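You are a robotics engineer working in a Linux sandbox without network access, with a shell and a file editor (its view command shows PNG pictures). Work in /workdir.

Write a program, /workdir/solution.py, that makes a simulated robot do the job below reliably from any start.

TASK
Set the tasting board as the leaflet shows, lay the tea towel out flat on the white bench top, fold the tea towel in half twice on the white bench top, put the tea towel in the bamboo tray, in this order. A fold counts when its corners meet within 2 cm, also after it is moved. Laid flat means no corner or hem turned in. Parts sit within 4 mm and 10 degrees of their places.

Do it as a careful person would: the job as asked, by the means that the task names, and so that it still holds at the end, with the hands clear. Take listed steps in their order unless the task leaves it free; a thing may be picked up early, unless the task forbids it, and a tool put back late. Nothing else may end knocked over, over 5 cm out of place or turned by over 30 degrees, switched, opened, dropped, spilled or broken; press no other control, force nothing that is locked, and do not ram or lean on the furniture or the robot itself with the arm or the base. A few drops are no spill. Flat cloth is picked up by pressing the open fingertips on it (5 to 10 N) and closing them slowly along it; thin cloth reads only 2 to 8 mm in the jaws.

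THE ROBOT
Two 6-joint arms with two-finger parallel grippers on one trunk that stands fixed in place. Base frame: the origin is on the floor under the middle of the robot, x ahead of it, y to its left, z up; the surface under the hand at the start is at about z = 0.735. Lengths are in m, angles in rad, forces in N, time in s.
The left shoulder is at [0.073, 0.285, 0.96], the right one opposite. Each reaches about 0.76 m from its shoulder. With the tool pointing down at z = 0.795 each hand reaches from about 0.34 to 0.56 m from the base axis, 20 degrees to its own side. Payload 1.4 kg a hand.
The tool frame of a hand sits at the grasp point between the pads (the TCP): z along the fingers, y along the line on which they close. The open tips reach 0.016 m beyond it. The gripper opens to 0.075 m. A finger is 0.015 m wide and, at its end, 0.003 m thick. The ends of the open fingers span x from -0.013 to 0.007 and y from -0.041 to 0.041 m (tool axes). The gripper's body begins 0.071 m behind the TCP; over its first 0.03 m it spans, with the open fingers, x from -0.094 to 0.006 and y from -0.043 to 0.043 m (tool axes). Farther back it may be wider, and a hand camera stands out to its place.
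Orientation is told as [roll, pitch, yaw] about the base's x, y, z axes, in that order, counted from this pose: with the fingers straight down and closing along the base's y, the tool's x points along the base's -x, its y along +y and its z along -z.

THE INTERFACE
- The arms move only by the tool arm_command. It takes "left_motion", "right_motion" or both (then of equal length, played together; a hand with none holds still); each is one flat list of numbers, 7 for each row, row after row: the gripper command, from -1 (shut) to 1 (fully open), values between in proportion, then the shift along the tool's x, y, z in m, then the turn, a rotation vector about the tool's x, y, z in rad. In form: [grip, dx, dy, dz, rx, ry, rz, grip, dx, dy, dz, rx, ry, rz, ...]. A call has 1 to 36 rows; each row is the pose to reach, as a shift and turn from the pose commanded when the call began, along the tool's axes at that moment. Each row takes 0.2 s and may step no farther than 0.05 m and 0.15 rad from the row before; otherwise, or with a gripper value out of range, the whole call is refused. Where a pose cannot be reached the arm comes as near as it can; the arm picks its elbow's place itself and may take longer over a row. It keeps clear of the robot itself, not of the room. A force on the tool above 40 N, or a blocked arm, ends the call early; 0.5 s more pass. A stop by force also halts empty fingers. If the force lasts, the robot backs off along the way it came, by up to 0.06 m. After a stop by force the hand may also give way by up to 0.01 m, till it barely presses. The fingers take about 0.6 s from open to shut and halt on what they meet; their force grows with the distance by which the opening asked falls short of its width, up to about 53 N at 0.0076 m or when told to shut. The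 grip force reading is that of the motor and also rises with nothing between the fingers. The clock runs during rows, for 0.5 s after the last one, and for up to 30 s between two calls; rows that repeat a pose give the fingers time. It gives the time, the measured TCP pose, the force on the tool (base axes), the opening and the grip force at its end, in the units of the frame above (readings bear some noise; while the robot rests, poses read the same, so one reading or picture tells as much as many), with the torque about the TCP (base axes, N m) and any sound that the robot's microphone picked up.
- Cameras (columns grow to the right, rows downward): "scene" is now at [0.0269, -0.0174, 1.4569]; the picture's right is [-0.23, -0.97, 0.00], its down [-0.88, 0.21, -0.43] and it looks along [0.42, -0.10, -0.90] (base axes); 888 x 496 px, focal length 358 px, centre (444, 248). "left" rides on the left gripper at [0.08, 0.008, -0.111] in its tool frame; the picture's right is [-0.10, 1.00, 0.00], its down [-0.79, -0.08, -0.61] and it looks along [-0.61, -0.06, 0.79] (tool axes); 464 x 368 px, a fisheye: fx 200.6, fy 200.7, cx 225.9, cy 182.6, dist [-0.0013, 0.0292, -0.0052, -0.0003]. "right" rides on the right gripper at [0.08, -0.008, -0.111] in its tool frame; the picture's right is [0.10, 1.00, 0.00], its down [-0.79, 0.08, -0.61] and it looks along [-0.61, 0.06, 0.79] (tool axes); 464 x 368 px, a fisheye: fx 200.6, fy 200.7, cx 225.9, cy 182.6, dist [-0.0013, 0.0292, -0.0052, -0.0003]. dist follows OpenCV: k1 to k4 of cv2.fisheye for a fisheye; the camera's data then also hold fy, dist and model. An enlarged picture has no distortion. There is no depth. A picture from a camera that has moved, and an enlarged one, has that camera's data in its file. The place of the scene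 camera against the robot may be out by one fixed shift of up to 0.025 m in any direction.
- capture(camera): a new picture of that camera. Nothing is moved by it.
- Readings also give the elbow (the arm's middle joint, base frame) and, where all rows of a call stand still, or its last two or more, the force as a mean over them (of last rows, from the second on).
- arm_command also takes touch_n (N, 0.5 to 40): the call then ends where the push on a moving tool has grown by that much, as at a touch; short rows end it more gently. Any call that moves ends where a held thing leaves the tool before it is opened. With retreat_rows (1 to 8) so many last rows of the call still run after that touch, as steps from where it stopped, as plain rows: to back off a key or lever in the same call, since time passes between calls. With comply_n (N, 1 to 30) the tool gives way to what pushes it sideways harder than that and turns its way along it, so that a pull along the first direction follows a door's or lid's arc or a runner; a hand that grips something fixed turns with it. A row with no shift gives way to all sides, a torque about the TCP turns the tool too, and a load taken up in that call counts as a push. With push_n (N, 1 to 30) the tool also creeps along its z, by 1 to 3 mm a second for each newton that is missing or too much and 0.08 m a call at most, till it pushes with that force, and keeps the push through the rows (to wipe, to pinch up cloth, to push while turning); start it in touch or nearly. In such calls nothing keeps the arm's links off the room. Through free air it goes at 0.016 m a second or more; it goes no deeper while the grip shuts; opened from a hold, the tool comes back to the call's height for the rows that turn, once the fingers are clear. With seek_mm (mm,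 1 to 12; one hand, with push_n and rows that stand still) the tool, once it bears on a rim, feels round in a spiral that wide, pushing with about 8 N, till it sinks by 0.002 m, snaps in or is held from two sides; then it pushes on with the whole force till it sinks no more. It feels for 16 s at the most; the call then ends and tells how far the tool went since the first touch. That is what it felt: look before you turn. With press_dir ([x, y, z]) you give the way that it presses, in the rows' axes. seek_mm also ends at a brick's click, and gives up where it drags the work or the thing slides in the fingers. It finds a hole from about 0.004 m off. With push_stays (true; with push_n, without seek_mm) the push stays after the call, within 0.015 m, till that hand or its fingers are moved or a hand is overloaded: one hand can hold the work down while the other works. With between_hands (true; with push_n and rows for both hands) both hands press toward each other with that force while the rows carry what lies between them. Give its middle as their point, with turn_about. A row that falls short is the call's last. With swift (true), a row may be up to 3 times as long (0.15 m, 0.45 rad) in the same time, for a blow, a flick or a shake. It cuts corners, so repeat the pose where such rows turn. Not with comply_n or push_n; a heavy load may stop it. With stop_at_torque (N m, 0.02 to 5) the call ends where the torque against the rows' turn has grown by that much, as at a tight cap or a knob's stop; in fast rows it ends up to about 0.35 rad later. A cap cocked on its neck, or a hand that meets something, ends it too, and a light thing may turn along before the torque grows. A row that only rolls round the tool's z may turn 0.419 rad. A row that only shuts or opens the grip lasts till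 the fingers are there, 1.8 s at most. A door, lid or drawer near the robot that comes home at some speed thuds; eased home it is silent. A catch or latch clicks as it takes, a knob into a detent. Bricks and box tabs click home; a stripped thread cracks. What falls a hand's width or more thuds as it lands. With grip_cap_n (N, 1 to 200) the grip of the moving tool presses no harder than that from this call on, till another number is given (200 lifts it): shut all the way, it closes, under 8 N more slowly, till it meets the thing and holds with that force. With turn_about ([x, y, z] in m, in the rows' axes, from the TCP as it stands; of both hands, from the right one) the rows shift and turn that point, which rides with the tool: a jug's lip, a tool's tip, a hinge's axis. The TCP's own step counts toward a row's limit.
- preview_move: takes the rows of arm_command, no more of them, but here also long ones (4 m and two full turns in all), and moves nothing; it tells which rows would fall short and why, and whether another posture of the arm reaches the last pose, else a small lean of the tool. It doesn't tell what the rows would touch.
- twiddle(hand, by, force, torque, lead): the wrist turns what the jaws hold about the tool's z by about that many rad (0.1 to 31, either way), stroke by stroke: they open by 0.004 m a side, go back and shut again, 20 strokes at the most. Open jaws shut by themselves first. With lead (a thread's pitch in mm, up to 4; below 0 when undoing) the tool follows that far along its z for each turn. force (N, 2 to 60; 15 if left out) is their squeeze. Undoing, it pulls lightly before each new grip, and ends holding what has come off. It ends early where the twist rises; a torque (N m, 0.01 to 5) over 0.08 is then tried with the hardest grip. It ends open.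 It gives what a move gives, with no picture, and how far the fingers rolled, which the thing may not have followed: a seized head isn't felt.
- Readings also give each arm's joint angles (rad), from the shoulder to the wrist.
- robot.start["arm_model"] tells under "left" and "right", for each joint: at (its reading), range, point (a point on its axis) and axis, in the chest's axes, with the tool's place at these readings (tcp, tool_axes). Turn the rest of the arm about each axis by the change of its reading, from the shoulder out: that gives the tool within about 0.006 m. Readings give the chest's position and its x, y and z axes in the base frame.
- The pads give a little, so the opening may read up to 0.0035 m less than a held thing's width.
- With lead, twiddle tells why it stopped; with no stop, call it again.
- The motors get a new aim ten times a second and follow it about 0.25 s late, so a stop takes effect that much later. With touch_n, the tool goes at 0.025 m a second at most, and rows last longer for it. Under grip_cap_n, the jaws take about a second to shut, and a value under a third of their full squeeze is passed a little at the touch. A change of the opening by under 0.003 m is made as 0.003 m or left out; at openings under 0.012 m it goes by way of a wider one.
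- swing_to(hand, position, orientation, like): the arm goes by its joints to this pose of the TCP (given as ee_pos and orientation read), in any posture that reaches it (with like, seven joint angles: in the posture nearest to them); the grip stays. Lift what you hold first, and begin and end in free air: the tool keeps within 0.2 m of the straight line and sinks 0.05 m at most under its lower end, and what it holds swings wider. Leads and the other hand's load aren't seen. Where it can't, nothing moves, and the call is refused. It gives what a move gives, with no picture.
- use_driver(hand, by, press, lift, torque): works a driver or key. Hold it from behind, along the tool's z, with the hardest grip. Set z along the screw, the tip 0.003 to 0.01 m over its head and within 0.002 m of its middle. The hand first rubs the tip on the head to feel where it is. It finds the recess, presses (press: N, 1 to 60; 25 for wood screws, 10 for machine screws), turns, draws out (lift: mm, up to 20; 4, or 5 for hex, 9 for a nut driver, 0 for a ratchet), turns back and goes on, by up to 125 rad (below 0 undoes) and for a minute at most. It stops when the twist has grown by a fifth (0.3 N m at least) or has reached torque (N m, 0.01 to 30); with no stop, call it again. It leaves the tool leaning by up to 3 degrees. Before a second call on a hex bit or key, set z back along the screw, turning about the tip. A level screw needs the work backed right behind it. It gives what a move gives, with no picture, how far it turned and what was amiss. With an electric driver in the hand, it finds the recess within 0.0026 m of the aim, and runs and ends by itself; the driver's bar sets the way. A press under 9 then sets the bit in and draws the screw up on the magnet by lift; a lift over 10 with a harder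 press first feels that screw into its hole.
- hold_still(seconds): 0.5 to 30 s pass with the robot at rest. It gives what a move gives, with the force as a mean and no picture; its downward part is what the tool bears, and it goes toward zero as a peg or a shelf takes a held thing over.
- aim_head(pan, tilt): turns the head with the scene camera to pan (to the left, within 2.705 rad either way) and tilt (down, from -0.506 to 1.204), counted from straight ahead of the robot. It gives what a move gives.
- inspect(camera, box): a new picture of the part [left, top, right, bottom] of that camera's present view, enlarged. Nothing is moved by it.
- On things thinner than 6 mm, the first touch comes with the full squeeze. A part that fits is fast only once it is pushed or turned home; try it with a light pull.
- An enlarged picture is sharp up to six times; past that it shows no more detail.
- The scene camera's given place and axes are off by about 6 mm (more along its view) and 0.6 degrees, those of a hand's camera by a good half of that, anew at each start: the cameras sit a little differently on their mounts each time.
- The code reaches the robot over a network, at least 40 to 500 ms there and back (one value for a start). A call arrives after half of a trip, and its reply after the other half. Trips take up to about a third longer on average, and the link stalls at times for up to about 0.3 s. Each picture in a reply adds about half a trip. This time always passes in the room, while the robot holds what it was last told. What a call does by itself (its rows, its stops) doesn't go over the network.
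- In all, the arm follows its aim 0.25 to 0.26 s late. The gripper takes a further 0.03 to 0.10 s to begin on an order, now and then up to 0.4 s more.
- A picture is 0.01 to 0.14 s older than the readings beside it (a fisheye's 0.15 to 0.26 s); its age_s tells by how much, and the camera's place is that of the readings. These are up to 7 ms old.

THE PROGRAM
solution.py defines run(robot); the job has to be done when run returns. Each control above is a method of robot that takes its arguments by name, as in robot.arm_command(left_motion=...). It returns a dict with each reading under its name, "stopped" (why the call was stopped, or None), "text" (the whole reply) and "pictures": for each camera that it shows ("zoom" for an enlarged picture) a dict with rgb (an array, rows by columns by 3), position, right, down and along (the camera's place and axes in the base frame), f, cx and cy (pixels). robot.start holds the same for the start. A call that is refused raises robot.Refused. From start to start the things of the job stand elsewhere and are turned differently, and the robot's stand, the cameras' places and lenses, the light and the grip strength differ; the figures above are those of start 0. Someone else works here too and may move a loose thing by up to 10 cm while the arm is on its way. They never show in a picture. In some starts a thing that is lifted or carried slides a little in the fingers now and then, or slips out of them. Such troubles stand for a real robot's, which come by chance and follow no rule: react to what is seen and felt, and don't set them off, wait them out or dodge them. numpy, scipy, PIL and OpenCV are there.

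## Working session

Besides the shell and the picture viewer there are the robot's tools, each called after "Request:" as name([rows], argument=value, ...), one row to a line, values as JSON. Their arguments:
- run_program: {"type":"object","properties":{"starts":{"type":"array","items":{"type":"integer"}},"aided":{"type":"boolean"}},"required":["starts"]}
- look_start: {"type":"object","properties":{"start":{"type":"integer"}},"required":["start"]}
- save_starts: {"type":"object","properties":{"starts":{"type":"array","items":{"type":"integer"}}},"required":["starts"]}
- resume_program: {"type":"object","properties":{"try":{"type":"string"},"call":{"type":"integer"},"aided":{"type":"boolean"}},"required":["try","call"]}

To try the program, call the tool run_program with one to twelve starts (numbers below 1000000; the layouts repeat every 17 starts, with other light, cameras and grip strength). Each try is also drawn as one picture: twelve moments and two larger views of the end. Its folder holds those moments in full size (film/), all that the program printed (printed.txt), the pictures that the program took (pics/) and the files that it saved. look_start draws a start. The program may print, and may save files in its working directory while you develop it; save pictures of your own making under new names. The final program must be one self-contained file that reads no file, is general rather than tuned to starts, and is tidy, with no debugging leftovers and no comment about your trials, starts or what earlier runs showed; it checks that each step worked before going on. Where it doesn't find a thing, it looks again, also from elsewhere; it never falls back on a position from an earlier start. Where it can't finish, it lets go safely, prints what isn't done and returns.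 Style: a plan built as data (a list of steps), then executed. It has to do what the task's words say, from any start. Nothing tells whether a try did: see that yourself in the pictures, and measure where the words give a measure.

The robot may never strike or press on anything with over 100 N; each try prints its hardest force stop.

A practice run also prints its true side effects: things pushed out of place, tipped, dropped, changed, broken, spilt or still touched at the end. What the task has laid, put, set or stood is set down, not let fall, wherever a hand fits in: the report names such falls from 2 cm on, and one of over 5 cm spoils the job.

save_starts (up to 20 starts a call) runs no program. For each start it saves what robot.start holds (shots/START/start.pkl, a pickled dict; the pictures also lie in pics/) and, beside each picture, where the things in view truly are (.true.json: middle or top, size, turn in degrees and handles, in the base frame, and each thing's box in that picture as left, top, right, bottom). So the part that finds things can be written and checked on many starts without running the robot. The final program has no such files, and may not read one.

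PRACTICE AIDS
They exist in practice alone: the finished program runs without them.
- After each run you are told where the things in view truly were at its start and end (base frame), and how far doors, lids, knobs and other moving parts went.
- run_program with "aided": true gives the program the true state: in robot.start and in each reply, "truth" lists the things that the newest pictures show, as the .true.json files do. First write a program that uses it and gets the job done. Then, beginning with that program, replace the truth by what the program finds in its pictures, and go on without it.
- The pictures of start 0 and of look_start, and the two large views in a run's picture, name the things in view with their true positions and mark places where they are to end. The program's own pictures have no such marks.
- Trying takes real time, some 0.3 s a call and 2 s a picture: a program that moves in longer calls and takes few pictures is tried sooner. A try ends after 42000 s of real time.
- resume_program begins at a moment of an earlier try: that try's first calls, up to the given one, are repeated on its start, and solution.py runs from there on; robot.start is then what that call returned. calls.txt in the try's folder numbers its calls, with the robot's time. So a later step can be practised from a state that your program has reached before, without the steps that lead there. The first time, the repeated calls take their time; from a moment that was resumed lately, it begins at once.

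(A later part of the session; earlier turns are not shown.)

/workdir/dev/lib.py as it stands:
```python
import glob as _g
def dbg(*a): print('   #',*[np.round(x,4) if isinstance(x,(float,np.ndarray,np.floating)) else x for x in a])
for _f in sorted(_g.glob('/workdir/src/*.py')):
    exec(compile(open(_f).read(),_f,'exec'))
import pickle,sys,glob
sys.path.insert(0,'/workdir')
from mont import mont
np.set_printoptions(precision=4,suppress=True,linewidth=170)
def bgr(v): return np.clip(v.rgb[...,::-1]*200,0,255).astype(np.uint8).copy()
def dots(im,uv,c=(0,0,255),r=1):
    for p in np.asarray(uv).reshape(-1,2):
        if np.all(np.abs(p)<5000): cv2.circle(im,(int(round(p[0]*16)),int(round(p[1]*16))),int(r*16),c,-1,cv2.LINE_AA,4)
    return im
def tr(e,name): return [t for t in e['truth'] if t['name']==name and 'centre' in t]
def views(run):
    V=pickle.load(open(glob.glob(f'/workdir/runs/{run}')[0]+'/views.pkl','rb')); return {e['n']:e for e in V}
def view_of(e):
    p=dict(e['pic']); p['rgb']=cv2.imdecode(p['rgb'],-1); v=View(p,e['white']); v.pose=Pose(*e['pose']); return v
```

```bash
cd /workdir; cat src/j_towel.py
```

```text
# ---------------------------------------------------------------- laying the towel out flat

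INSET = 0.011  # how far inside the towel's edge the fingertips stand
CORNER_OPENING, HEM_OPENING = 0.048, 0.043
SWEEP = 0.07  # the pace at which a hanging hem meets the bench, so that it bends away behind even if it is curled
FAR_SIDE, NEAR_SIDE = 1, 3


def look_at_towel(job, layers=1):
    view = job.survey()
    points = cloth_points(view, job.bench)
    close = job.rig.zoom("scene", view, np.concatenate([points + 0.03 * way for way in (*np.eye(3), *-np.eye(3))]))
    dbg("TRUE", "look")
    return Cloth(close, points, BENCH_Z + 0.001 * layers)


def border_of(corners):
    return np.concatenate([np.linspace(a, b, 6, endpoint=False) for a, b in zip(corners, np.roll(corners, -1, 0))])


def choose_place(job):
    """The pose for the flat towel that has the most room round it and its corners in easy reach."""
    room, half = Room(job.blocks()), TOWEL_SIDE / 2
    rim = border_of(SQUARE * half)
    run_up = np.linspace([half + 0.07, -half], [half + 0.07, half], 6)

    def cost(place):
        border, corners = place(lifted(rim, 0.0)), place(lifted(SQUARE * half, 0.0))
        reach = norm((corners - [shoulder(hand) for hand in ("right", "right", "left", "left")])[:, :2])
        shortfalls = [0.08 - room.distance(border).min(), 0.04 - room.distance(place(lifted(run_up, 0.0))).min(),
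                      0.06 + beyond_edge(job.bench, BENCH_HALF, corners).max(), 0.3 - corners[:, 0].min(),
                      reach.max() - 0.52, 0.1 * abs(place.yaw)]
        return np.maximum(shortfalls, 0) ** 2 @ [1.5, 0.5, 2, 1, 1, 1]

    return min((upright([x, y, BENCH_Z], yaw) for x in np.arange(0.36, 0.52, 0.01) for y in np.arange(-0.2, 0.4, 0.015)
                for yaw in np.arange(-4, 5) * 0.1), key=cost)


def corner_nips(cloth, point, along_edge, along_side, best_angle):
    """The nips with the outer finger in a corner, from the directions of the edge to be held and of the other one."""
    outer, nips, side = cloth.inset(point, INSET), [], np.sign(cross(along_edge, along_side))
    for angle in np.arange(-1, 8) * np.pi / 12 + 0.05:
        inward = heading(bearing(along_edge) + side * angle)
        if cloth.depth_at(outer + np.outer([0.5, 1], CORNER_OPENING * inward)).min() > 0.6 * INSET:
            nips.append(Nip(outer + CORNER_OPENING / 2 * inward, -inward, CORNER_OPENING, 0.9 * abs(angle - best_angle),
                            CORNER_OPENING / 2))
    return nips


def pair_worth(cloth, a, b):
    """How likely two corners, b next along the outline from a, are the ends of one hem."""
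    apart = norm(a.point - b.point)
    length = min(apart / TOWEL_SIDE, 1.0) if apart < 1.12 * TOWEL_SIDE else 0.3
    return (a.trust + 0.1) * (b.trust + 0.1) * length / (1 + min(cloth.bow(a, b) / 0.04, 1.5))


def choose_corners(job, cloth, doubt):
    """Pinches at the two corners that promise to open the towel most; doubt mixes the choice up."""
    corners = [corner._replace(trust=corner.trust * math.exp(doubt * job.chance.normal())) for corner in cloth.corners()]
    pairs = sorted(itertools.permutations(corners, 2), key=lambda pair: -pair_worth(cloth, *pair))
    best = (0.0, None)
    for a, b in pairs[:14]:
        worth = pair_worth(cloth, a, b)
        if worth < best[0]:
            break
        nips = [corner_nips(cloth, a.point, a.ahead, a.back, V["angle"]), corner_nips(cloth, b.point, b.back, b.ahead, V["angle"])]
        for hands, edge in ((("left", "right"), a.point - b.point), (("right", "left"), b.point - a.point)):
            turn = abs(wrap(bearing(edge) - np.pi / 2))
            pinches = plan_pinches(job, dict(zip(hands, nips))) if turn < 1.75 else None
            merit = worth * np.clip(ease_of(pinches) + 0.5 - 0.25 * turn, 0.05, 1.0)
            if pinches and merit > best[0] and can_pinch(job, pinches):
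                best = (merit, pinches, a.trust, b.trust)
    if best[1] is None:
        raise Trouble("no two corners of the towel are in reach")
    dbg("pair", best[0], *best[2:], *[(h, p.nip.spot.round(3).tolist(), round(tool_yaw(p.tool), 2), round(p.ease, 2)) for h, p in best[1].items()])
    return best[1]


def held_edge(points):
    """The middle between the hands' points, and the way from the right one to the left one."""
    return (points["left"] + points["right"]) / 2, (points["left"] - points["right"])[:2]


def side_by_side(middles, edge):
    return {hand: [middle + side / 2 * at(edge, 0) for middle in middles] for hand, side in SIDES.items()}


def lift_by_edge(job, pinches, high, turn):
    """Lifts the held edge till its middle is at a point, turning it on the way; gives the hands' axes there."""
    middle, edge = held_edge({hand: tips_of(job.rig.pose(hand)) for hand in SIDES})
    ways = {hand: [] for hand in SIDES}
    for share, rise in ((0.05, 0.25), (0.25, 0.6), (0.6, 0.9), (1.0, 1.0)):
        spin, point = rot(UP * turn * share), middle + (high - middle) * [share, share, rise]
        step = along(job, side_by_side([point], spin @ at(edge, 0)), {hand: spin @ pinches[hand].tool.R for hand in SIDES})
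        ways = {hand: way + step[hand] for hand, way in ways.items()}
    haul(job, ways)
    return {hand: way[-1].R for hand, way in ways.items()}


def hang_up(job, cloth, pinches):
    """Lifts the towel by two corners and stretches it between them over its place.

    Gives the turn that this took, and how far the hands are apart."""
    rig, place = job.rig, job.place
    pinch(job, cloth, pinches, 7.0, 0.005, reach=0.08)
    _, edge = held_edge({hand: tips_of(rig.pose(hand)) for hand in SIDES})
    turn, high = wrap(bearing(place.R[:, 1]) - bearing(edge)), at(place.p, BENCH_Z + 1.08 * TOWEL_SIDE)
    axes, apart = lift_by_edge(job, pinches, high, turn), norm(edge)
    for wanted in np.arange(apart + 0.012, 1.4 * TOWEL_SIDE, 0.02):
        haul(job, along(job, side_by_side([high], wanted * place.R[:, 1]), axes), pace=0.01)
        apart = norm(tips_of(rig.pose("left")) - tips_of(rig.pose("right")))
        if wanted - apart > 0.012:
            break
    dbg("TRUE", "hung", apart)
    return turn, max(apart - 0.003, 0.16)


def trail_down(job, pinches, turn, apart, goal, way, length):
    """Lays the hanging towel down, going this way, till the fingertips are at a goal with so much of it behind them."""
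    room, end = Room(job.blocks()), goal[2] - BENCH_Z
    axes = {hand: rot(UP * turn) @ tool_axes(tool_yaw(pinches[hand].tool), 0.1) for hand in SIDES}
    for run_up in length + np.arange(0.065, 0.01, -0.01):
        steps = ((run_up, length + 0.035), (run_up - 0.1, length - 0.035), (0.45 * length + 0.01, 0.45 * length + 0.01),
                 (0.04, end + 0.015), (0.0, end))
        ways = along(job, side_by_side([at(goal - back * way, BENCH_Z + rise) for back, rise in steps], apart * job.place.R[:, 1]), axes)
        if min(room.gap(poses[0], HOLDING_BALLS) for poses in ways.values()) > 0.012:
            break
    haul(job, {hand: poses[:1] for hand, poses in ways.items()}, pace=0.02)
    job.rig.grip(SIDES, 0.0, rows=5)
    dbg("TRUE", "ready", [job.rig.pose(h).R[:, 2].round(2).tolist() for h in SIDES])
    haul(job, {hand: poses[1:] for hand, poses in ways.items()}, pace=[V["sweep"], 0.045, 0.035, 0.02], turn=0.25 if V["sweep"] > 0.05 else 0.14)
    dbg("TRUE", "laid")


def lay_out(job, cloth, pinches, inset):
    """Lifts the towel by two corners, so far inside them, and lays it down again with the same face up."""
    middle, edge = held_edge({hand: each.nip.spot for hand, each in pinches.items()})
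    way, opening = job.place.R[:, 0] * np.sign(cross(edge, cloth.middle - middle)), pinches["left"].nip.opening
    turn, apart = hang_up(job, cloth, pinches)
    outward = {hand: (rot(UP * turn) @ at(pinches[hand].nip.way, 0))[:2] for hand in SIDES}
    length = TOWEL_SIDE - inset - opening * np.clip(np.mean([out @ way[:2] for out in outward.values()]), 0, 1)
    goal = job.place.p + (length - TOWEL_SIDE / 2 - 0.015) * way + (inset + 0.01) * UP
    trail_down(job, pinches, turn, apart, goal, way, length)
    smooth_out(job, outward, opening, 0.015 * way[:2])


def hem_pinches(job, cloth, square, inset):
    """Pinches at both ends of the near hem that close across it, with the outer fingers so far from it."""
    middles, hem = middles_of(square), unit(square[3] - square[0])
    out = unit(middles[NEAR_SIDE] - middles[FAR_SIDE])
    for more in (0.0, 0.014, 0.028):
        spot = cloth.edge_toward(square.mean(0), out) - (inset + more + HEM_OPENING / 2) * out
        reach = {hand: min(norm(cloth.edge_toward(finger, side * hem) - finger)
                           for finger in spot + np.outer([-0.5, 0.5], HEM_OPENING * out)) for hand, side in SIDES.items()}
        nips = {hand: [Nip(spot + (reach[hand] - by) * side * hem, out, HEM_OPENING, 15 * (by - INSET), HEM_OPENING / 2)
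                       for by in (INSET, INSET + 0.015)] for hand, side in SIDES.items()}
        pinches = plan_pinches(job, nips) if min(reach.values()) > 0.115 else None
        if pinches and can_pinch(job, pinches):
            return pinches, inset + more
    return None


def turn_over(job, cloth, pinches, inset):
    """Lifts the towel by its near hem and lays it down the other way up, so that what was tucked under lies on top."""
    way, length = job.place.R[:, 0], TOWEL_SIDE - inset - HEM_OPENING
    near = job.place(lifted(SQUARE[[0, 3]] * TOWEL_SIDE / 2, 0.0))
    closer = np.clip(min(-0.01 - beyond_edge(job.bench, BENCH_HALF, near).max(), near[:, 0].min() - 0.255), 0, 0.06)
    goal = job.place.p + (length - TOWEL_SIDE / 2 - closer) * way + 0.009 * UP
    trail_down(job, pinches, *hang_up(job, cloth, pinches), goal, way, length)
    release(job, {hand: 0.02 * way for hand in SIDES}, 0.02)


def stroke(job, cloth, square, gap):
    """Pins the towel with one finger while the other one strokes out toward a gap; False if no hand can."""
    narrow, inward = 0.008, unit(square.mean(0) - gap.point)
    apex = gap.point - gap.size * gap.way + 0.028 * (inward - (inward @ gap.way) * gap.way)
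    nips, back = [], max(gap.size + V["behind"], 0.062 - gap.size)
    for angle in np.arange(-3, 4) * 0.26:
        way = heading(bearing(gap.way) + angle)
        pin = apex - back / math.cos(0.8 * angle) * way
        if cloth.depth_at(pin) > 0.012:
            nips.append(Nip(pin + FULL_OPENING / 2 * way, way, FULL_OPENING, abs(angle), (FULL_OPENING - narrow) / 2))
    options = (plan_pinches(job, {hand: nips}) for hand in sorted(SIDES, key=lambda hand: norm(apex - shoulder(hand)[:2])))
    pinches = next((each for each in options if each and can_pinch(job, each)), None)
    if not pinches:
        return False
    (hand, (_, nip, tool)), = pinches.items()
    nip = nip._replace(spot=nip.spot - nip.slide * nip.way, opening=narrow)
    tool = tips_at(at(nip.spot, BENCH_Z + 0.001), rot(np.cross(at(nip.way, 0), UP) * V["roll"]) @ tool.R)
    dbg("stroke", hand, gap.point, gap.way, gap.size, gap.cut, nip.way, V["roll"], V["press"])
    press_on(job, cloth, {hand: Pinch(0.0, nip, tool)}, V["press"], 0.006, reach=0.15)
    sweep(job.rig, {hand: nip.slide * nip.way}, FULL_OPENING, 10)
    dbg("TRUE", "stroked", job.hand_view(hand) and 0)
    lift_off(job, [hand])
    return True


def flaw(gap, leeway=0.0):
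    """Over 1 where a gap tells of a corner or hem that is turned in."""
    return max(gap.size / (0.01 + leeway), gap.cut / 0.007)


def stroke_flat(job, cloth, turned_in):
    """Strokes out every flap that gives way; gives the towel as it then lies, and its square."""
    before, strokes = np.full(8, np.inf), np.zeros(8)
    while True:
        square = cloth.square(job.place.yaw, turned_in)
        gaps = cloth.gaps(square)
        dbg("gaps", *[f"{g.size * 1e3:.0f}/{g.cut * 1e3:.0f}" for g in gaps], cloth.area / TOWEL_SIDE ** 2)
        flaws = np.array([flaw(gap) for gap in gaps])
        worth = flaws * (flaws < before - 0.4) * (strokes < 4) * np.array([gap.size < 0.07 for gap in gaps])
        for number in sorted(np.flatnonzero(worth > 1), key=lambda k: (k > 3, strokes[k], -worth[k])):
            before[number], strokes[number] = flaws[number], strokes[number] + 1
            next_stroke()
            if stroke(job, cloth, square, gaps[number]):
                break
        else:
            return cloth, square
        cloth = look_at_towel(job)


def spread(job):
    """Lays the towel out flat."""
    job.survey()
    for hand in SIDES:
        tune(job, hand)
    job.folds, last = [], "corners"
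    for attempt in range(16):
        cloth = look_at_towel(job)
        job.place, hold = choose_place(job), None
        if cloth.area > (0.7 if last == "over" else 0.8) * TOWEL_SIDE ** 2:
            square = cloth.square(job.place.yaw)
            if last != "corners":
                cloth, square = stroke_flat(job, cloth, FAR_SIDE if last == "over" else None)
            gaps = cloth.gaps(square)
            dbg("GAPS", last, *[f"{g.size * 1e3:.0f}/{g.cut * 1e3:.0f}" for g in gaps], cloth.area / TOWEL_SIDE ** 2)
            if next_round(max(flaw(gap, 0.0005 * attempt) for gap in gaps) < 1, last):
                return
            if max(gap.size for gap in gaps) < 0.06:
                last = "over" if last == "hem" else "hem"
                hold = hem_pinches(job, cloth, square, INSET if last == "over" else V["strip"])
        if hold is None:
            last, hold = "corners", (choose_corners(job, cloth, 0.1 * min(attempt, 4)), INSET)
        dbg("LAY", last, hold[1])
        (turn_over if last == "over" else lay_out)(job, cloth, *hold)
    raise Trouble("the towel doesn't come out flat")


def put_cloth_down(job, hands):
    """Lowers whatever these hands still hold of the towel onto the bench, and lets it go."""
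    rig = job.rig
    holding = [hand for hand in hands if rig.width(hand) > 0.35 * LAYER and rig.pose(hand).p[2] > BENCH_Z + 0.05]
    if len(holding) == 1:
        empty = OTHER[holding[0]]
        rig.grip([empty], 0.036)
        job.park([empty])
    if holding:
        tips = {hand: tips_of(rig.pose(hand)) for hand in holding}
        middle = sum(tips.values()) / len(tips)
        over = at(job.place.p + 0.05 * job.place.R[:, 0], max(middle[2], BENCH_Z + 0.1))
        down = at(job.place.p - 0.07 * job.place.R[:, 0], BENCH_Z + 0.02)
        points = {hand: [p + at(tip - middle, 0) for p in (over, (over + down) / 2, down)] for hand, tip in tips.items()}
        push_on(rig, along(job, points, {hand: tool_axes(tool_yaw(rig.pose(hand)), 0.1) for hand in holding}))
    release(job, {hand: np.zeros(2) for hand in holding or hands}, 0.036)
```

```bash
cd /workdir; cat src/h_cloth.py src/d_space.py
```

```text
# ---------------------------------------------------------------- seeing the towel

TOWEL_SIDE = 0.292
SQUARE = np.array([[-1, -1], [1, -1], [1, 1], [-1, 1]])  # near right, far right, far left, near left

# Where the towel falls short of lying flat: the point that it should reach, the way out to there, how far that is,
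# and how much of a corner's tip is missing.
Gap = namedtuple("Gap", "point way size cut")
# A point of the towel's outline, the directions of its two legs, and how much it looks like a corner of the hem.
Corner = namedtuple("Corner", "point back ahead trust index")


def cloth_points(view, bench):
    """The places on the bench that the towel covers in a picture by the scene camera."""
    chart = Chart(WORK_MIDDLE, 0.75, 0.004)
    mask = (chart.draw(view, is_cloth(view)) > 0.5) & (beyond_edge(bench, BENCH_HALF, chart.points) < 0.02)
    found = blobs(closed(opened(mask, 1), 3), 0.003 / chart.cell ** 2)
    if not found:
        raise Trouble("the tea towel isn't in view")
    return chart.points[found[0]]


def fit_line(points):
    """The middle of points, the direction of their line from the first to the last, and their spread about it."""
    middle = points.mean(0)
    _, spread, axes = np.linalg.svd(points - middle, full_matrices=False)
    return middle, axes[0] * np.sign(axes[0] @ (points[-1] - points[0])), spread[1] / math.sqrt(len(points))


def cross(a, b):
    return a[..., 0] * b[..., 1] - a[..., 1] * b[..., 0]


class Cloth:
    """The towel in an enlarged picture, drawn from above. line: its outline, counterclockwise, 1 mm a step."""

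    def __init__(self, view, points, z=BENCH_Z + 0.001):
        low, high = points.min(0), points.max(0)
        self.chart = chart = Chart((low + high) / 2, (high - low).max() / 2 + 0.04, 0.001, z)
        teal = chart.draw(view, np.maximum(view.teal, 0))
        self.mask = ndimage.binary_fill_holes(blobs(teal > 0.4 * np.median(teal[opened(teal > 0.05, 2)]), 100)[0])
        self.shade = np.log(chart.draw(view, view.light) + 0.02)
        self.depth = ndimage.distance_transform_edt(self.mask).astype(np.float32) * chart.cell
        self.area = self.mask.sum() * chart.cell ** 2
        self.middle = chart.points[self.mask].mean(0)[:2]
        line = ndimage.gaussian_filter1d(chart.place(outline(self.mask)), 1.2, axis=0, mode="wrap")
        if cv2.contourArea(line.astype(np.float32), True) < 0:
            line = line[::-1]
        run = np.concatenate([[0], np.cumsum(norm(np.roll(line, -1, 0) - line))])
        steps = np.arange(0, run[-1], 0.001)
        self.line = np.stack([np.interp(steps, run[:-1], column, period=run[-1]) for column in line.T], 1)

    def inset(self, point, depth):
        """The nearest place to a point that lies so far inside the outline."""
        places = self.chart.points[np.abs(self.depth - depth) < self.chart.cell][:, :2]
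        return places[np.argmin(norm(places - point))]

    def depth_at(self, points):
        return self.chart.read(self.depth, points)

    def edge_toward(self, point, way):
        """Where the outline is met, going this way from a point inside it."""
        points = point + np.outer(np.arange(0, TOWEL_SIDE, 0.0005), way)
        return points[np.argmax(self.depth_at(points) < 0.0005)]

    def stretch(self, first, last):
        """The outline's points from one index to another."""
        return self.line[np.arange(first, last, 1 if last > first else -1) % len(self.line)]

    def corners(self):
        """The points where the outline turns sharply outward."""
        back, ahead = (unit(np.roll(self.line, k, 0) - self.line) for k in (10, -10))
        angles = np.arctan2(cross(ahead, back), np.sum(ahead * back, 1)) % (2 * np.pi)
        sharpest = (angles == ndimage.minimum_filter1d(angles, 25, mode="wrap")) & (angles < 2.5)
        return [max((self.corner_at(index, *legs) for legs in itertools.permutations((30, 30, 12), 2)), key=lambda c: c.trust)
                for index in np.flatnonzero(sharpest)]

    def corner_at(self, index, behind, before):
        """A hem's corner is square and sharp, has straight legs and lies flat, so that it is evenly lit."""
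        a, back, bent_a = fit_line(self.stretch(index - 3, index - behind))
        b, ahead, bent_b = fit_line(self.stretch(index + 3, index + before))
        tip = self.line[index]
        angle = math.atan2(cross(ahead, back), ahead @ back)
        meeting = a + back * cross(b - a, ahead) / cross(back, ahead) if 0.3 < angle < 2.6 else tip + 0.01
        wedge = np.linspace(0.25e-3, 1e-3, 8)
        shade = self.chart.read(self.shade, tip + wedge[:, None, None] * behind * back + wedge[:, None] * before * ahead)
        flaws = np.array([(angle - np.pi / 2) / 0.2, (bent_a + bent_b) / 0.0014, norm(meeting - tip) / 0.003,
                          shade.std() / 0.06, float(behind != before)])
        return Corner(meeting if norm(meeting - tip) < 0.004 else tip, back, ahead, 1 / (1 + flaws @ flaws / 2), index)

    def bow(self, a, b):
        """How far the outline from one corner on to another strays from the straight line between them."""
        points = self.stretch(a.index, a.index + (b.index - a.index) % len(self.line))
        return np.abs(cross(points - a.point, unit(b.point - a.point))).max()

    def edge_near(self, point, reach):
        """The outline round a point, with that point as its origin."""
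        along = lifted(unit(np.roll(self.line, -3, 0) - np.roll(self.line, 3, 0)), 0.0)
        edge = Edge(lifted(self.line - point[:2], 0.0), along, np.cross(along, UP), "teal", 0.03)
        return part_of(edge, (norm(edge.points) < reach) & (np.arange(len(along)) % 3 == 0))

    def box(self):
        """The smallest rectangle round the outline: its corners, counterclockwise."""
        corners = cv2.boxPoints(cv2.minAreaRect(self.line.astype(np.float32))).astype(float)
        return corners if cv2.contourArea(corners.astype(np.float32), True) > 0 else corners[::-1]

    def quad(self):
        """The corners, counterclockwise, where the lines along the outline's four sides meet."""
        box, lines = self.box(), []
        for a, b in zip(box, np.roll(box, -1, 0)):
            share, inset = (self.line - a) @ (b - a) / norm(b - a) ** 2, cross(unit(b - a), self.line - a)
            points = self.line[(np.abs(share - 0.5) < 0.38) & (inset < 0.03)].astype(np.float32)
            fit = cv2.fitLine(points, cv2.DIST_L1, 0, 1e-5, 1e-4)[:, 0] if len(points) > 20 else [*unit(b - a), *a]
            lines.append(np.reshape(fit, (2, 2)).astype(float))
        return np.array([p + u * cross(q - p, v) / cross(u, v) for (u, p), (v, q) in zip(np.roll(lines, 1, 0), lines)])

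    def square(self, yaw, turned_in=None):
        """The corners that the towel would have if it lay flat, in the order of SQUARE for a heading near yaw.

        turned_in is the number of a side whose hem is known to be turned in."""
        points, box = self.line[::5], self.box()
        yaw += wrap(4 * (bearing(box[1] - box[0]) - yaw)) / 4

        def corners(values):
            turn, shear = yaw + 5 * values[2], 3 * values[3]
            return values[:2] + TOWEL_SIDE / 2 * SQUARE @ [heading(turn + shear), heading(turn + np.pi / 2 - shear)]

        def cost(values):
            outside = -insets(corners(values), points)
            touch = np.exp(-(outside.max(0) / 0.004) ** 2) * (outside.argmax(0) != turned_in)
            return (np.clip(outside.max(0) / 0.004 - 0.5, 0, 3) ** 2 - touch).mean() + (values[3] / 0.05) ** 2

        starts = [np.append(box[np.argmax(box @ offset)] - offset, [0, 0]) for offset in corners(np.zeros(4))]
        fits = [minimize(cost, start, method="Nelder-Mead", options={
            "initial_simplex": start + 0.005 * np.eye(5, 4), "xatol": 2e-4, "fatol": 1e-3}) for start in starts]
        return corners(min(fits, key=lambda fit: fit.fun).x)

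    def gaps(self, square):
        """The gaps at the four corners of a square, then at the middles of its sides."""
        gaps, sides = [], unit(np.roll(square, -1, 0) - square)
        for number, point in enumerate([*square, *middles_of(square)]):
            nearest, out = self.line[np.argmin(norm(self.line - point))], unit(point - square.mean(0))
            size, cut = norm(point - nearest) * (self.depth_at(point) < 0.0005), 0.0
            if number < 4:
                axes = np.array([sides[number - 1], -sides[number]])
                reached = (self.line[norm(self.line - nearest) < 0.03] @ axes.T).max(0)
                cut = self.misses([np.linalg.solve(axes, reached)])[0]
            gaps.append(Gap(point, unit(point - nearest + 0.012 * out), size, cut))
        return gaps

    def misses(self, points):
        """How far points lie from the outline."""
        return norm(np.asarray(points)[:, None] - self.line).min(1)


def sides_of(polygon):
    return norm(np.roll(polygon, -1, 0) - polygon)


def middles_of(polygon):
    return (polygon + np.roll(polygon, -1, 0)) / 2


def insets(polygon, points):
    """How far points lie inside each side of a counterclockwise polygon."""
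    return cross(unit(np.roll(polygon, -1, 0) - polygon)[:, None], points - polygon[:, None])
# ---------------------------------------------------------------- room for the hands

# An upright block from the bench to its top, with its corners rounded by a radius that adds to its size.
Block = namedtuple("Block", "pose half radius top")
ROBOT_BLOCKS = [Block(upright([-0.04, 0, 0]), np.array([0.2, 0.425]), 0.0, 0.85),
                *(Block(upright(shoulder(hand)), np.zeros(2), 0.08, 1.05) for hand in SIDES)]


def hand_balls(opening):
    """Balls (x, y, z, radius) in the tool's axes that stand for the fingers, the gripper and its camera."""
    balls = [(x, side * (opening / 2 + 0.002 + 0.06 * back), TIP - 0.003 - back, 0.003 + 0.06 * back)
             for side in (-1, 1) for back in (0.0, 0.01, 0.02, 0.032, 0.044, 0.056)
             for x in np.linspace(0.003, -0.005 - back, 2 + int(back / 0.012))]
    balls += [(x, side * (opening / 2 + 0.004), -0.047, 0.009) for side in (-1, 1) for x in (-0.072, -0.087)]
    balls += [(x, y, -0.085, 0.016) for x in (-0.08, -0.044, -0.008) for y in (-0.03, 0.0, 0.03)]
    balls += [(-0.044, 0, -0.125, 0.04), (-0.044, 0, -0.175, 0.05), (0.08, 0, -0.111, 0.018), (0.035, 0, -0.135, 0.012)]
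    return np.array(balls)


def robot_mask(rig, view):
    """The part of a picture that the robot's base, arms and hands take up."""
    cube = np.array(list(itertools.product((-1, 1), repeat=3)))
    clouds = [cube * [0.165, 0.43, 0.05] + [0, 0, 0.8]]
    for hand in SIDES:
        tool, joints, _ = arm_at(hand, joints_for(hand, rig.reading(hand)))
        links = [*joints[1:5], tool([-0.044, 0, -0.09])]
        clouds += [np.concatenate([a + 0.045 * cube, b + 0.045 * cube]) for a, b in zip(links, links[1:])]
        clouds += [tool(ball[:3] + ball[3] * cube) for ball in hand_balls(rig.width(hand))]
    return view.covered(clouds, 2)


class Room:
    """Blocks to keep clear of."""

    def __init__(self, blocks):
        self.blocks = list(blocks)
        self.middles = np.array([block.pose.p[:2] for block in self.blocks]).reshape(-1, 1, 2)
        self.axes = np.array([block.pose.R[:2, :2] for block in self.blocks]).reshape(-1, 2, 2)
        self.halves = np.array([block.half for block in self.blocks]).reshape(-1, 1, 2)
        self.radii, self.tops = np.array([block[2:] for block in self.blocks]).reshape(-1, 2).T[..., None]

    def distance(self, points):
        outside = np.abs((points[:, :2] - self.middles) @ self.axes) - self.halves
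        beside = norm(np.maximum(outside, 0)) + np.minimum(outside.max(-1), 0) - self.radii
        return np.maximum(beside, points[:, 2] - self.tops).min(0, initial=1.0)

    def gap(self, tool, balls):
        """The least distance of balls that ride on the tool."""
        return (self.distance(tool(balls[:, :3])) - balls[:, 3]).min()


def arms_gap(poses, balls):
    """How much room to spare the two hands, and the forearms behind them, leave each other in these poses."""
    gaps = []
    for cloud, margin in ((balls, 0.02), (HULL, 0.014)):
        left, right = (poses[hand](cloud[:, :3]) for hand in SIDES)
        gaps.append((norm(left[:, None] - right) - cloud[:, 3:] - cloud[:, 3]).min() - margin)
    left, right = (np.linspace(*arm_at(hand, joints_for(hand, poses[hand]))[1][[2, 4]], 7) for hand in SIDES)
    return min(*gaps, norm(left[:, None] - right).min() - 0.13)


def facing_out(hand, point):
    """The heading from a shoulder to a point."""
    return bearing(np.asarray(point)[:2] - shoulder(hand)[:2])


def tool_yaw(pose):
    return wrap(bearing(pose.R[:, 1]) - np.pi / 2)


def drawn_in(rig, hand, pose, least=0.2):
    """The pose, brought toward the shoulder, or else away from the robot, as far as it takes for the arm to reach it."""
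    out = at(heading(facing_out(hand, pose.p)), 0)
    shifts = [*np.outer(np.arange(0, 0.2, 0.005), -out), *np.outer(np.arange(0.01, 0.1, 0.01), [1, 0, 0]),
              *np.outer(np.arange(0.02, 0.2, 0.02), out)]
    return next((pose.shifted(by) for by in shifts if rig.slack(hand, pose.shifted(by)) > least), pose)


def way_round(rig, hand, a, b):
    """Poses from a to b round the shoulder, with the wrist turning the way that it can."""
    ends = []
    for pose in (a, b):
        out = facing_out(hand, pose.p)
        ends.append([out, norm((pose.p - shoulder(hand))[:2]), wrap(tool_yaw(pose) - out), pose.p[2]])
    ends = np.array(ends)
    tilts = [Pose(np.zeros(3), rot(-UP * tool_yaw(pose)) @ pose.R) for pose in (a, b)]
    count = max(2, math.ceil(norm(b.p - a.p) / 0.028), math.ceil(norm(rotvec(a.R.T @ b.R)) / 0.1),
                math.ceil(abs(ends[1, 2] - ends[0, 2]) / 0.2))
    way = []
    for share in np.arange(1, count) / count:
        out, radius, turn, z = ends[0] + share * (ends[1] - ends[0])
        place = at(shoulder(hand)[:2] + radius * heading(out), z)
        way.append(drawn_in(rig, hand, Pose(place, rot(UP * (out + turn)) @ tilts[0].toward(tilts[1], share).R), 0.05))
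    return way + [b]


def way_over(rig, hand, b, balls, room, spare=0.014):
    """The lowest way that rises from where the hand is, keeps clear of the room and ends straight over b."""
    a = rig.pose(hand)
    for z in np.arange(max(a.p[2], b.p[2]), max(a.p[2], b.p[2]) + 0.2, 0.005):
        up, over = (drawn_in(rig, hand, pose.at_height(z), 0.02) for pose in (a, b))
        way = way_round(rig, hand, up, over)
        ends = min(room.gap(up, balls), room.gap(over, balls), spare)
        if ends > 0.4 * spare and all(room.gap(pose, balls) >= ends - 0.001 for pose in way):
            break
    return [up, *way]
```

```bash
cd /workdir; cat src/f_world.py; cat dev/hook.py; cat dev/brief2.sh; ls runs | tail -30; ls dev
```

```text
# ---------------------------------------------------------------- what is where

BRISK = {"pace": 0.044, "turn": 0.135}
OPEN_HAND = hand_balls(0.05)


def parked(hand):
    return Pose(np.array([0.06, 0.56 * SIDES[hand], 0.97]), tool_axes(1.5 * SIDES[hand]))


def part_blocks(part):
    pose, kind = upright(part.pose.p, part.pose.yaw), part.kind
    base = pose.p[2]
    if kind is LID:
        return [Block(pose, np.zeros(2), kind.radius, base + 0.013), Block(pose, np.zeros(2), 0.007, base + kind.height)]
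    blocks = [Block(pose, np.zeros(2), kind.radius, base + kind.height)]
    if kind is POT:
        blocks.append(Block(pose, np.array([0.048, 0.0]), 0.005, base + 0.045))
    return blocks


class Job:
    """The robot and what is known of the bench."""

    def __init__(self, robot):
        self.rig = Rig(robot)
        self.bench = self.board = self.leaflet = self.tray = None
        self.placed = {}  # by seat name: the part's pose in the board's axes
        self.loose, self.cloth_blocks = [], []
        self.held = {}  # by hand: the part in it, posed in the tool's axes
        self.tuned = set()  # the hands whose cameras have been set against their fingers
        self.sighted = set()  # the hands that have been set right by the board or the tray
        self.failed = []  # ways of taking hold that came to nothing
        self.place = None  # where the towel is laid out; x points away from the robot
        self.folds = []  # for each fold, the way from the loose edges to its crease
        self.chance = np.random.default_rng(0)

    def blocks(self, without=None, tray_open=False):
        blocks = [*ROBOT_BLOCKS, Block(self.board, BOARD_HALF, 0.0, BOARD_Z)]
        if self.leaflet:
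            blocks.append(self.leaflet)
        if self.tray and tray_open:
            wall = upright([TRAY_HALF[0] - 0.004, 0, 0])
            blocks += [Block(self.tray @ upright([0, 0, 0], side * np.pi / 2) @ wall, np.array([0.004, TRAY_HALF[1]]), 0.0,
                             TRAY_RIM_Z) for side in range(4)]
        elif self.tray:
            blocks.append(Block(self.tray, TRAY_HALF, 0.0, TRAY_RIM_Z))
        return blocks + [block for part in self.on_board() + self.loose if part is not without
                         for block in part_blocks(part)]

    def on_board(self):
        return [Part(seat.kind, self.board @ self.placed[seat.name]) for seat in SEATS if seat.name in self.placed]

    def in_open(self, point, margin):
        """Whether a point is on the bench, and neither on nor behind the leaflet."""
        behind = self.leaflet and beyond_edge(self.leaflet.pose @ upright([0.3, 0, 0]),
                                              self.leaflet.half + [0.31, 0.1], point) < 0
        return beyond_edge(self.bench, BENCH_HALF, point) < -margin and not behind

    def over(self, hand, pose, z, least=0.05):
        """A pose at a height over another, drawn in till it is in reach and clear of the leaflet."""
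        pose = drawn_in(self.rig, hand, pose.at_height(z), least)
        for _ in range(24 if self.leaflet else 0):
            if Room([self.leaflet]).gap(pose, OPEN_HAND) > 0.02:
                break
            pose = pose.shifted(-0.005 * at(heading(facing_out(hand, pose.p)), 0))
        return pose

    def round_to(self, hand, a, b):
        """The way of an empty hand between two poses well over the bench."""
        return [self.over(hand, pose, pose.p[2], 0.0) for pose in way_round(self.rig, hand, a, b)]

    def rising(self, hand):
        """The way that lifts an empty hand well over the things on the bench."""
        pose = self.rig.pose(hand)
        return [self.over(hand, pose, z) for z in (0.83, 0.9) if z > pose.p[2] + 0.015] or [pose]

    def park(self, wanted=SIDES):
        """Takes the arms out of the scene camera's view."""
        rig = self.rig
        hands = [hand for hand in wanted if norm(rig.pose(hand).p - parked(hand).p) > 0.05]
        for hand in [hand for hand in hands if not rig.elbow_up(hand)]:
            rig.swing(hand, parked(hand))
            hands.remove(hand)
        ways = {hand: self.rising(hand) for hand in hands}
        if ways:
            rig.move({hand: way + self.round_to(hand, way[-1], parked(hand)) for hand, way in ways.items()}, **BRISK)
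        for hand in [hand for hand in wanted if hand in rig.unsure]:
            rig.swing(hand, parked(hand))

    def way_to(self, hand, pose):
        """The way of an empty hand to well over a pose."""
        up = self.rising(hand)
        return up + self.round_to(hand, up[-1], self.over(hand, pose, max(pose.p[2], 0.9), 0.3))

    def parted(self, poses):
        """Poses of the hands, moved aside toward their shoulders as far as it takes for them to rise and turn freely."""
        balls, room = hand_balls(0.04), Room(self.blocks())
        for _ in range(15 if len(poses) > 1 else 0):
            if arms_gap(poses, balls) > 0.06:
                break
            steps = {hand: pose.shifted(0.01 * at(unit((shoulder(hand) - pose.p)[:2] + [0.25, 0]), 0))
                     for hand, pose in poses.items()}
            poses = {hand: step if room.gap(step, balls) > 0.015 and self.rig.slack(hand, step) > 0.02 else poses[hand]
                     for hand, step in steps.items()}
        return poses

    def come_to(self, goals, opening):
        """Brings empty hands down to poses from above."""
        rig, aside = self.rig, self.parted(goals)
        rig.move({hand: self.way_to(hand, pose) for hand, pose in aside.items()}, opening, **BRISK)
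        rig.move({hand: [self.over(hand, pose, max(pose.p[2], 0.84), 0.02), pose] + [goals[hand]] * (aside is not goals)
                  for hand, pose in aside.items()})

    def survey(self):
        """Looks the bench over with the arms out of the way; gives the picture."""
        rig = self.rig
        self.park()
        view = rig.look("scene")
        if self.tray is None:
            tray, score = find_tray(view, WORK_MIDDLE, 0.75, [])
            self.tray = levelled(tray, BENCH_Z) if score > 0.75 else None
        board, close = board_in_scene(rig, view, self.tray)
        if self.board is None:
            rig.shift_camera("scene", [view, close], UP * (BOARD_Z - board.p[2]))
            board = board.at_height(BOARD_Z)
            self.bench = find_bench(view, robot_mask(rig, view))
            self.placed = {seat.name: seat.place for seat in seats_filled(close, board)}
        else:
            board = Pose(close.on_level(close.project(board.p), BOARD_Z), board.R)
        self.board = levelled(board, BOARD_Z)
        self.leaflet = find_leaflet(view, self.bench, self.board) or self.leaflet
        others = [block for block in (Block(self.board, BOARD_HALF, 0.0, BOARD_Z), self.leaflet) if block]
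        tray, score = find_tray(view, WORK_MIDDLE, 0.75, others)
        if score > 0.55:
            self.tray = levelled(tray, BENCH_Z)
        self.cloth_blocks = self.heap_blocks(view)
        self.loose = self.loose_parts(view) if len(self.placed) < len(SEATS) else []
        dbg("survey", self.board.p, np.degrees(self.board.yaw), list(self.placed), *[(p.kind.name, p.pose.p.round(3).tolist()) for p in self.loose])
        return view

    def heap_blocks(self, view):
        """Posts that stand for the crumpled towel."""
        chart = Chart(WORK_MIDDLE, 0.6, 0.005, BENCH_Z + 0.01)
        cloth = (chart.draw(view, is_cloth(view)) > 0.5) & (beyond_edge(self.bench, BENCH_HALF, chart.points) < -0.02)
        depth = ndimage.distance_transform_edt(opened(cloth, 1))[::4, ::4] * chart.cell
        return [Block(upright(point), np.zeros(2), 0.011, BENCH_Z + min(0.02 + inset, 0.055))
                for point, inset in zip(chart.points[::4, ::4][depth > 0], depth[depth > 0])]

    def loose_parts(self, view):
        parts = []
        for kind in (POT, LID, CUP):
            for spot in spots_of(kind, view, WORK_MIDDLE, 0.75):
                taken = any(norm(spot - part.pose.p[:2]) < 0.033 for part in self.on_board() + parts)
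                if taken or not self.in_open(spot, 0.005):
                    continue
                base = BOARD_Z - 0.002 if beyond_edge(self.board, BOARD_HALF, spot) < 0 else BENCH_Z
                middle = view.on_level(view.project(at(spot, BENCH_Z + 0.7 * kind.height)), base + 0.7 * kind.height)
                close = self.rig.zoom("scene", view, middle + 0.065 * np.concatenate([np.eye(3), -np.eye(3)]))
                fit = fit_part(kind.edges, close, upright(at(middle, base)), [0.005, 0.005, 0.0005], 0.01)
                if fit.share > 0.5:
                    pose = spout_turn(close, fit.pose, np.arange(-3.1, 3.2, 0.1)) if kind is POT else fit.pose
                    parts.append(Part(kind, levelled(pose, base)))
                else:
                    dbg("not a", kind.name, spot, fit.share)
        return parts

    def hand_view(self, hand):
        """A picture by a hand's camera, whose place is set against the fingertips at the first chance."""
        rig = self.rig
        view = rig.look(hand)
        if hand not in self.tuned and hand not in self.held and rig.width(hand) > 0.03:
            tool = rig.pose(hand)
            fit = fit_pose([view], lambda eye, reach: finger_edges(rig.width(hand)), tool,
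                           [0.004, 0.004, 0.004, 0, 0, 0], [0.006, 0.004, 0.002, 0.001])
            dbg("fingers", hand, tool.inverse()(fit.pose.p), fit.share)
            if fit.share > 0.7:
                rig.shift_camera(hand, [view], tool.p - fit.pose.p)
                self.tuned.add(hand)
        return view

    def finger_mask(self, hand, view):
        tool = self.rig.pose(hand)
        return view.covered([tool(cloud) for cloud in finger_clouds(self.rig.width(hand))], 2).astype(np.float32)

    def sight_board(self, hand, view, parts=()):
        """Sets a hand right by the board as its camera sees it; True if the board is not where it was."""
        hidden = np.maximum(not_board(view), view.covered([part.pose(part.kind.body) for part in parts], 3))
        seen = sight_slab(view, self.board, BOARD_HALF, board_edges, hidden)
        moved = norm(seen.p - self.board.p) > 0.035 or abs(wrap(seen.yaw - self.board.yaw)) > 0.17
        if moved:
            self.board = levelled(seen, BOARD_Z)
        self.rig.register(hand, [view], seen, self.board)
        self.sighted.add(hand)
        return moved

    def sight_tray(self, hand, view):
        """Sets a hand right by the tray as its camera sees it."""
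        rim = self.tray.at_height(TRAY_RIM_Z)
        seen = sight_slab(view, rim, TRAY_HALF, tray_edges, not_board(view))
        if norm(seen.p - rim.p) > 0.04:
            raise Trouble("the tray isn't where it was")
        self.rig.register(hand, [view], seen, rim)
        self.sighted.add(hand)


def sight_slab(view, guess, half, edges, hidden):
    """The pose of the board or the tray in a picture by a hand's camera."""
    def fitted(start, reaches):
        return fit_pose([view], edges, start, [0.012, 0.012, 0.008, 0.04, 0.04, 0.08],
                        [*reaches, 0.006, 0.003, 0.002, 0.001], [hidden])

    fit = fitted(guess, [])
    if fit.share < 0.75:
        chart = Chart(guess.p, 0.27, 0.004, guess.p[2])
        rough, _ = find_slab(chart, wood_evidence(view, chart), half, guess.yaw + np.arange(-0.6, 0.61, 0.06))
        fit = max(fit, *(fitted(start, reaches) for start in (guess, rough) for reaches in ([0.012], [0.02, 0.012])),
                  key=lambda f: f.share)
    dbg("slab seen", (fit.pose.p - guess.p) * 1e3, np.degrees(rotvec(fit.pose.R @ guess.R.T)), fit.share)
    if fit.share < 0.5:
        raise Trouble("the hand's camera doesn't show the board or the tray clearly")
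    return fit.pose
import time as _time, pickle as _pickle, traceback as _tb
np.set_printoptions(precision=3,suppress=True,linewidth=200)
_log=open('dbg.txt','w'); _S=dict(n=0,rig=None,t0=_time.time(),views=[])
def _towel():
    t=[x for x in _S.get('truth') or [] if x['name']=='tea towel' and 'own_corners' in x]; return t[0] if t else None
def dbg(*a):
    if a and isinstance(a[0],str) and a[0]=='TRUE':
        t=_towel(); r=_S['rig']
        if not t: return
        C=np.array(t['own_corners']); _S.setdefault('marks',[]).append(dict(n=_S['n'],tag=a[1],C=C,open=t.get('lies_open'),top=t['top_z'],tools={h:tuple(r.pose(h)) for h in SIDES},w={h:r.width(h) for h in SIDES}))
        a=a+(t.get('lies_open'),t['top_z'],(C*1000).round().astype(int).tolist(),*[(h[0],(tips_of(r.pose(h))*1000).round().astype(int).tolist(),round(r.width(h)*1000,1)) for h in SIDES if r.pose(h).p[0]>0.1])
    r=_S['rig']; t=r.state.get('clock',0) if r else 0
    print(f"{_S['n']:4d} {t:6.1f}",*[np.round(x,4) if isinstance(x,(float,np.ndarray,np.floating)) else x for x in a],file=_log,flush=True)
_call=Rig.call
def _c(self,tool,**k):
    _S['rig']=self; r=_call(self,tool,**k); _S['n']+=1
    if tool=='arm_command':
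        _S.setdefault('calls',[]).append(dict(n=_S['n'],k=k,aim={h:tuple(self.aim[h]) for h in SIDES},st={a:b for a,b in r.items() if a not in('pictures','truth')}))
        if r['stopped'] or 'out of reach' in r['text']: dbg('STOP',(r['stopped'] or '')[:80],*[(h[0],self.pose(h).p.round(3).tolist(),r[h+'_contact_force']) for h in SIDES],'gap %.3f'%arms_gap({h:self.reading(h) for h in SIDES},hand_balls(0.03)))
    if r.get('truth') is not None: _S['truth']=r['truth']
    return r
Rig.call=_c
_view=Rig.view
def _v(self,camera,picture,white=None):
    v=_view(self,camera,picture,white)
    _S['views'].append(dict(n=_S['n'],cam=camera,pic={k:(cv2.imencode('.png',x)[1] if k=='rgb' else x) for k,x in picture.items()},white=v.white,pose=tuple(v.pose),truth=_S.get('truth'),tools={h:tuple(self.pose(h)) for h in SIDES},state={k:x for k,x in self.state.items() if k not in('pictures','text','truth','arm_model')}))
    return v
Rig.view=_v
_print=print
def print(*a,**k):
    if 'file' not in k:
        dbg('PRINT',*a)
        if str(a[0]).startswith('lay the towel out flat:'): return
    _print(*a,**k)
_run=run
def run(robot):
    try: globals().get('main',_run)(robot)
    except Exception:
        dbg(_tb.format_exc()); _print(_tb.format_exc()[-600:])
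    finally:
        _pickle.dump(_S['views'],open('views.pkl','wb')); _pickle.dump(_S.get('marks',[]),open('marks.pkl','wb')); _pickle.dump(_S.get('calls',[]),open('calls.pkl','wb')); _print('real',int(_time.time()-_S['t0']),'clock',_S['rig'].state.get('clock'),'calls',_S['n'])
#!/bin/bash
grep -h " gaps \| LAY \| FLAT \|STEP\|PRINT\|STOP\| stroke \|FOLD\|TRAY\|lay plan" ../runs/$1/dbg.txt | sed -E 's/ +/ /g; s/^ //; s/^([0-9]+) [0-9.]+ /\1 /' | cut -c1-${2:-130}
017_start201
017_start202
018_start188
018_start189
018_start190
018_start191
018_start192
018_start193
018_start194
018_start197
018_start198
018_start200
018_start201
018_start202
019_start198
020_start184
021_start198
022_start198
023_start198
024_start198
025_start198
026_start198
027_start184
028_start184
029_start192
030_start192
031_start192
032_start192
033_start192
034_start192
__pycache__
big.py
brief.sh
brief2.sh
build.py
cams.py
chain.py
chain2.py
chain3.py
collect1.py
d7.pkl
fitk.py
hook.py
k0.py
layouts.py
lib.py
mock.py
mock4.py
mock6.py
mockbot.py
nips.py
pin.pkl
pin.py
raw.py
rig0.py
rounds.py
seq.py
show.py
t1.py
t10.py
t11.py
t12.py
t13.py
t14.py
t15.py
t16.py
t17.py
t18.py
t19.py
t2.py
t20.py
t21.py
t22.py
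t23.py
t24.py
t25.py
t26.py
t27.py
t28.py
t29.py
t3.py
t30.py
t31.py
t32.py
t33.py
t34.py
t4.py
t5.py
t6.py
t7.py
t8.py
t9.py
tops.py
variants.py
variants4.py
variants6.py
x1.py
x2.py
x3.py
x4.py
x5.py
x6.py
```

```bash
cd /workdir; sed -n 745,775p runs/027_start184/calls.txt | cut -c1-160; grep -n "FOLD1\|STEP" runs/027_start184/dbg.txt | head; cat dev/mock.py; cat dev/seq.py; cat dev/raw.py
```

```text
745 1061.7 s capture
746 1063.2 s hold_still
747 1063.6 s capture
748 1066.4 s arm_command
749 1067.9 s arm_command
750 1072.3 s arm_command
751 1073.7 s hold_still
752 1074.1 s capture
753 1075.6 s hold_still
754 1075.9 s capture
755 1077.9 s arm_command
756 1079.3 s arm_command
757 1081.0 s arm_command
758 1082.3 s hold_still
759 1082.7 s capture
760 1084.2 s hold_still
761 1084.5 s capture
762 1086.8 s arm_command
763 1095.0 s arm_command
764 1095.3 s capture
765 1095.9 s inspect
766 1096.8 s inspect
767 1097.6 s inspect
768 1098.1 s inspect
769 1098.7 s inspect
770 1099.2 s capture
771 1100.0 s inspect
772 1100.8 s inspect
773 1101.7 s inspect
774 1102.3 s inspect
775 1102.9 s inspect
11:  13 1016.6 STEP fold1
44:  64 1095.0 FOLD1 [0.297 0.137 0.291 0.148]
46:  64 1095.0 STEP fold2
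69:  95 1149.3 STEP tray
"""kinematic dry run of the towel steps on synthetic towels"""
import lib
from t16 import *
import json,time
exec(open('x2.py').read().split('def main')[0]); lib.V=V; lib.next_stroke=next_stroke; V0=dict(V)
exec(open('mockbot.py').read())
if __name__=='__main__':
    lib.dbg=lambda *a:None
    W=views('010_start2'); heap=cloth_of(view_of(W[292]))
    for s in [int(a) for a in sys.argv[1:]]:
        rb,job=setup(s%17)
        if s%17==14: job.leaflet=None
        job.park(); job.place=P=choose_place(job); print(s,P.p[:2].round(2),end=' ')
        h=TOWEL_SIDE/2; rect=lambda x0,x1,y0,y1:P(lifted([[x0,y0],[x1,y0],[x1,y1],[x0,y1]],0))[:,:2]
        def lay(c): job.park(); lay_out(job,c,choose_corners(job,c,0),INSET)
        def over(c,f=turn_over,d=INSET):
            job.park(); p=hem_pinches(job,c,c.square(P.yaw),d)
            if not p: raise Trouble('no hem')
            f(job,c,*p)
        def strokes(c,near):
            sq=c.square(P.yaw,near); out=''
            for g in c.gaps(sq):
                if flaw(g)>1: job.park(); out+='y' if stroke(job,c,sq,g) else 'N'
            if 'N' in out: raise Trouble(out)
        if 0: trial('heap',rb,lay,heap)
        rb.verbose=len(sys.argv)==2; trial('over',rb,over,synth(rect(-h,h,-h,h))); trial('hemlay',rb,over,synth(rect(-h,h,-h,h)),lay_out,0.024); cl=P.p[0]-0.26-h
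        e=0.03; 0 and trial('ears',rb,strokes,synth(P(lifted([[-h,-h+e],[-h+e,-h],[h-e,-h],[h,-h+e],[h,h-e],[h-e,h],[-h+e,h],[-h,h-e]],0))[:,:2]),None)
        0 and trial('hem',rb,strokes,synth(rect(-h-min(cl,.05),h-.032-min(cl,.05),-h,h)),1)
        L={}; pl=choose_lay
        def spy(job,fold,p,w,way,turn,goals): L['p']=pl(job,fold,p,w,way,turn,goals); L['way']=way; L['pin']=p; return L['p']
        lib.choose_lay=spy
        def laid(w): way=L['way']; g=L['p'][-1].point+way*0.02; u=across(way[:2]); return synth(np.array([g[:2]-b*way[:2]+e*w*u for b,e in ((0,-1),(0,1),(h,1),(h,-1))]))
        def seq(*cs):
            it=iter(cs); lib.look_at_towel=lambda job,l=1:(job.park(),next(it)())[1]
        def show(): print(L['p'][-1].point[:2].round(2),*['%.2f'%x for x,_ in held_poses(job,rb.room,L['pin'],L['p'][-1]).values()],end=' ')
        if rb.verbose: lib.dbg=lambda *a:a[0] in('slide','crease pinches') and print('\n',*a)
        seq(lambda:synth(rect(-h,h,-h,h)),lambda:laid(h)); trial('f1',rb,fold_once,job)
        if job.folds:
            show(); c=laid(h); seq(lambda:c); trial('turn',rb,turn_lengthwise,job)
            c=synth(rect(-h,h,-h/2,h/2)); seq(lambda:c,lambda:laid(h/2)); trial('f2',rb,fold_again,job)
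        if len(job.folds)==2:
            show(); c=laid(h/2); seq(lambda:c); trial('turn',rb,turn_to_tray,job)
            w=into_tray(job); g=job.tray.p[:2]-(TRAY_HALF[0]+0.11+h/2)*w; c=synth(g+SQUARE@np.array([w,across(w)])*h/2); seq(lambda:c,lambda:c); trial('tray',rb,put_in_tray,job)
        lib.choose_lay=pl; print()
from t30 import *
# seq.py cols size RUN:n,n  or RUN (all 'gaps' looks): top-down with square
ims=[]
for a in sys.argv[3:]:
    run,*ns=a.split(':'); run=run if '*' in run else run+'*'; V=views(run); L=[l.split() for l in open(glob.glob(f'/workdir/runs/{run}')[0]+'/dbg.txt')]
    looks=[int(w[0]) for w in L if w[2:4]==['TRUE','look']]
    for k in ([min(looks,key=lambda k:abs(k-int(n))) for n in ns[0].split(',')] if ns else looks):
        t=towel_truth(V[k]); v=view_of(V[k]); c=cloth_of(v)
        ims.append(picture(v,c,None,[],f"{run.strip('*')[-3:]} {k} {t and t.get('lies_open')}",t and t['own_corners'],int(sys.argv[2])))
mont(ims,'../pics/a.png',int(sys.argv[1]),1)
from lib import *
# raw.py cols width run:n,n   pictures cropped to the towel, true corners as small dots
ims=[]; W=int(sys.argv[2])
for a in sys.argv[3:]:
    run,ns=a.split(':'); V=views(run+'*')
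    for n in ns.split(','):
        k=min(V,key=lambda k:abs(k-int(n))); e=V[k]; v=view_of(e); im=np.clip(v.rgb[...,::-1]*300,0,255).astype(np.uint8)
        px=np.argwhere(blobs(opened(is_cloth(v),2),50)[0]); lo,hi=px.min(0),px.max(0); c=(lo+hi)/2; r=(hi-lo).max()/2+12; s=W/2/r
        M=np.array([[s,0,W/2-s*c[1]],[0,s,W/2-s*c[0]]]); im=cv2.warpAffine(im,M,(W,W),flags=cv2.INTER_CUBIC)
        t=[x for x in e['truth'] or [] if x['name']=='tea towel' and 'own_corners' in x]
        if t:
            for i,p in enumerate(v.project(t[0]['own_corners'])):
                p=M@[*p,1]
                if np.abs(p).max()<3000: cv2.circle(im,(int(p[0]),int(p[1])),2,(0,0,255),-1); cv2.putText(im,'ABCD'[i],(int(p[0])+4,int(p[1])-4),0,.45,(0,0,255),1)
        cv2.putText(im,f"{run} {k} {e['cam']}",(3,14),0,.55,(0,0,255),1); ims.append(im)
mont(ims,'../pics/a.png',int(sys.argv[1]),1)
```

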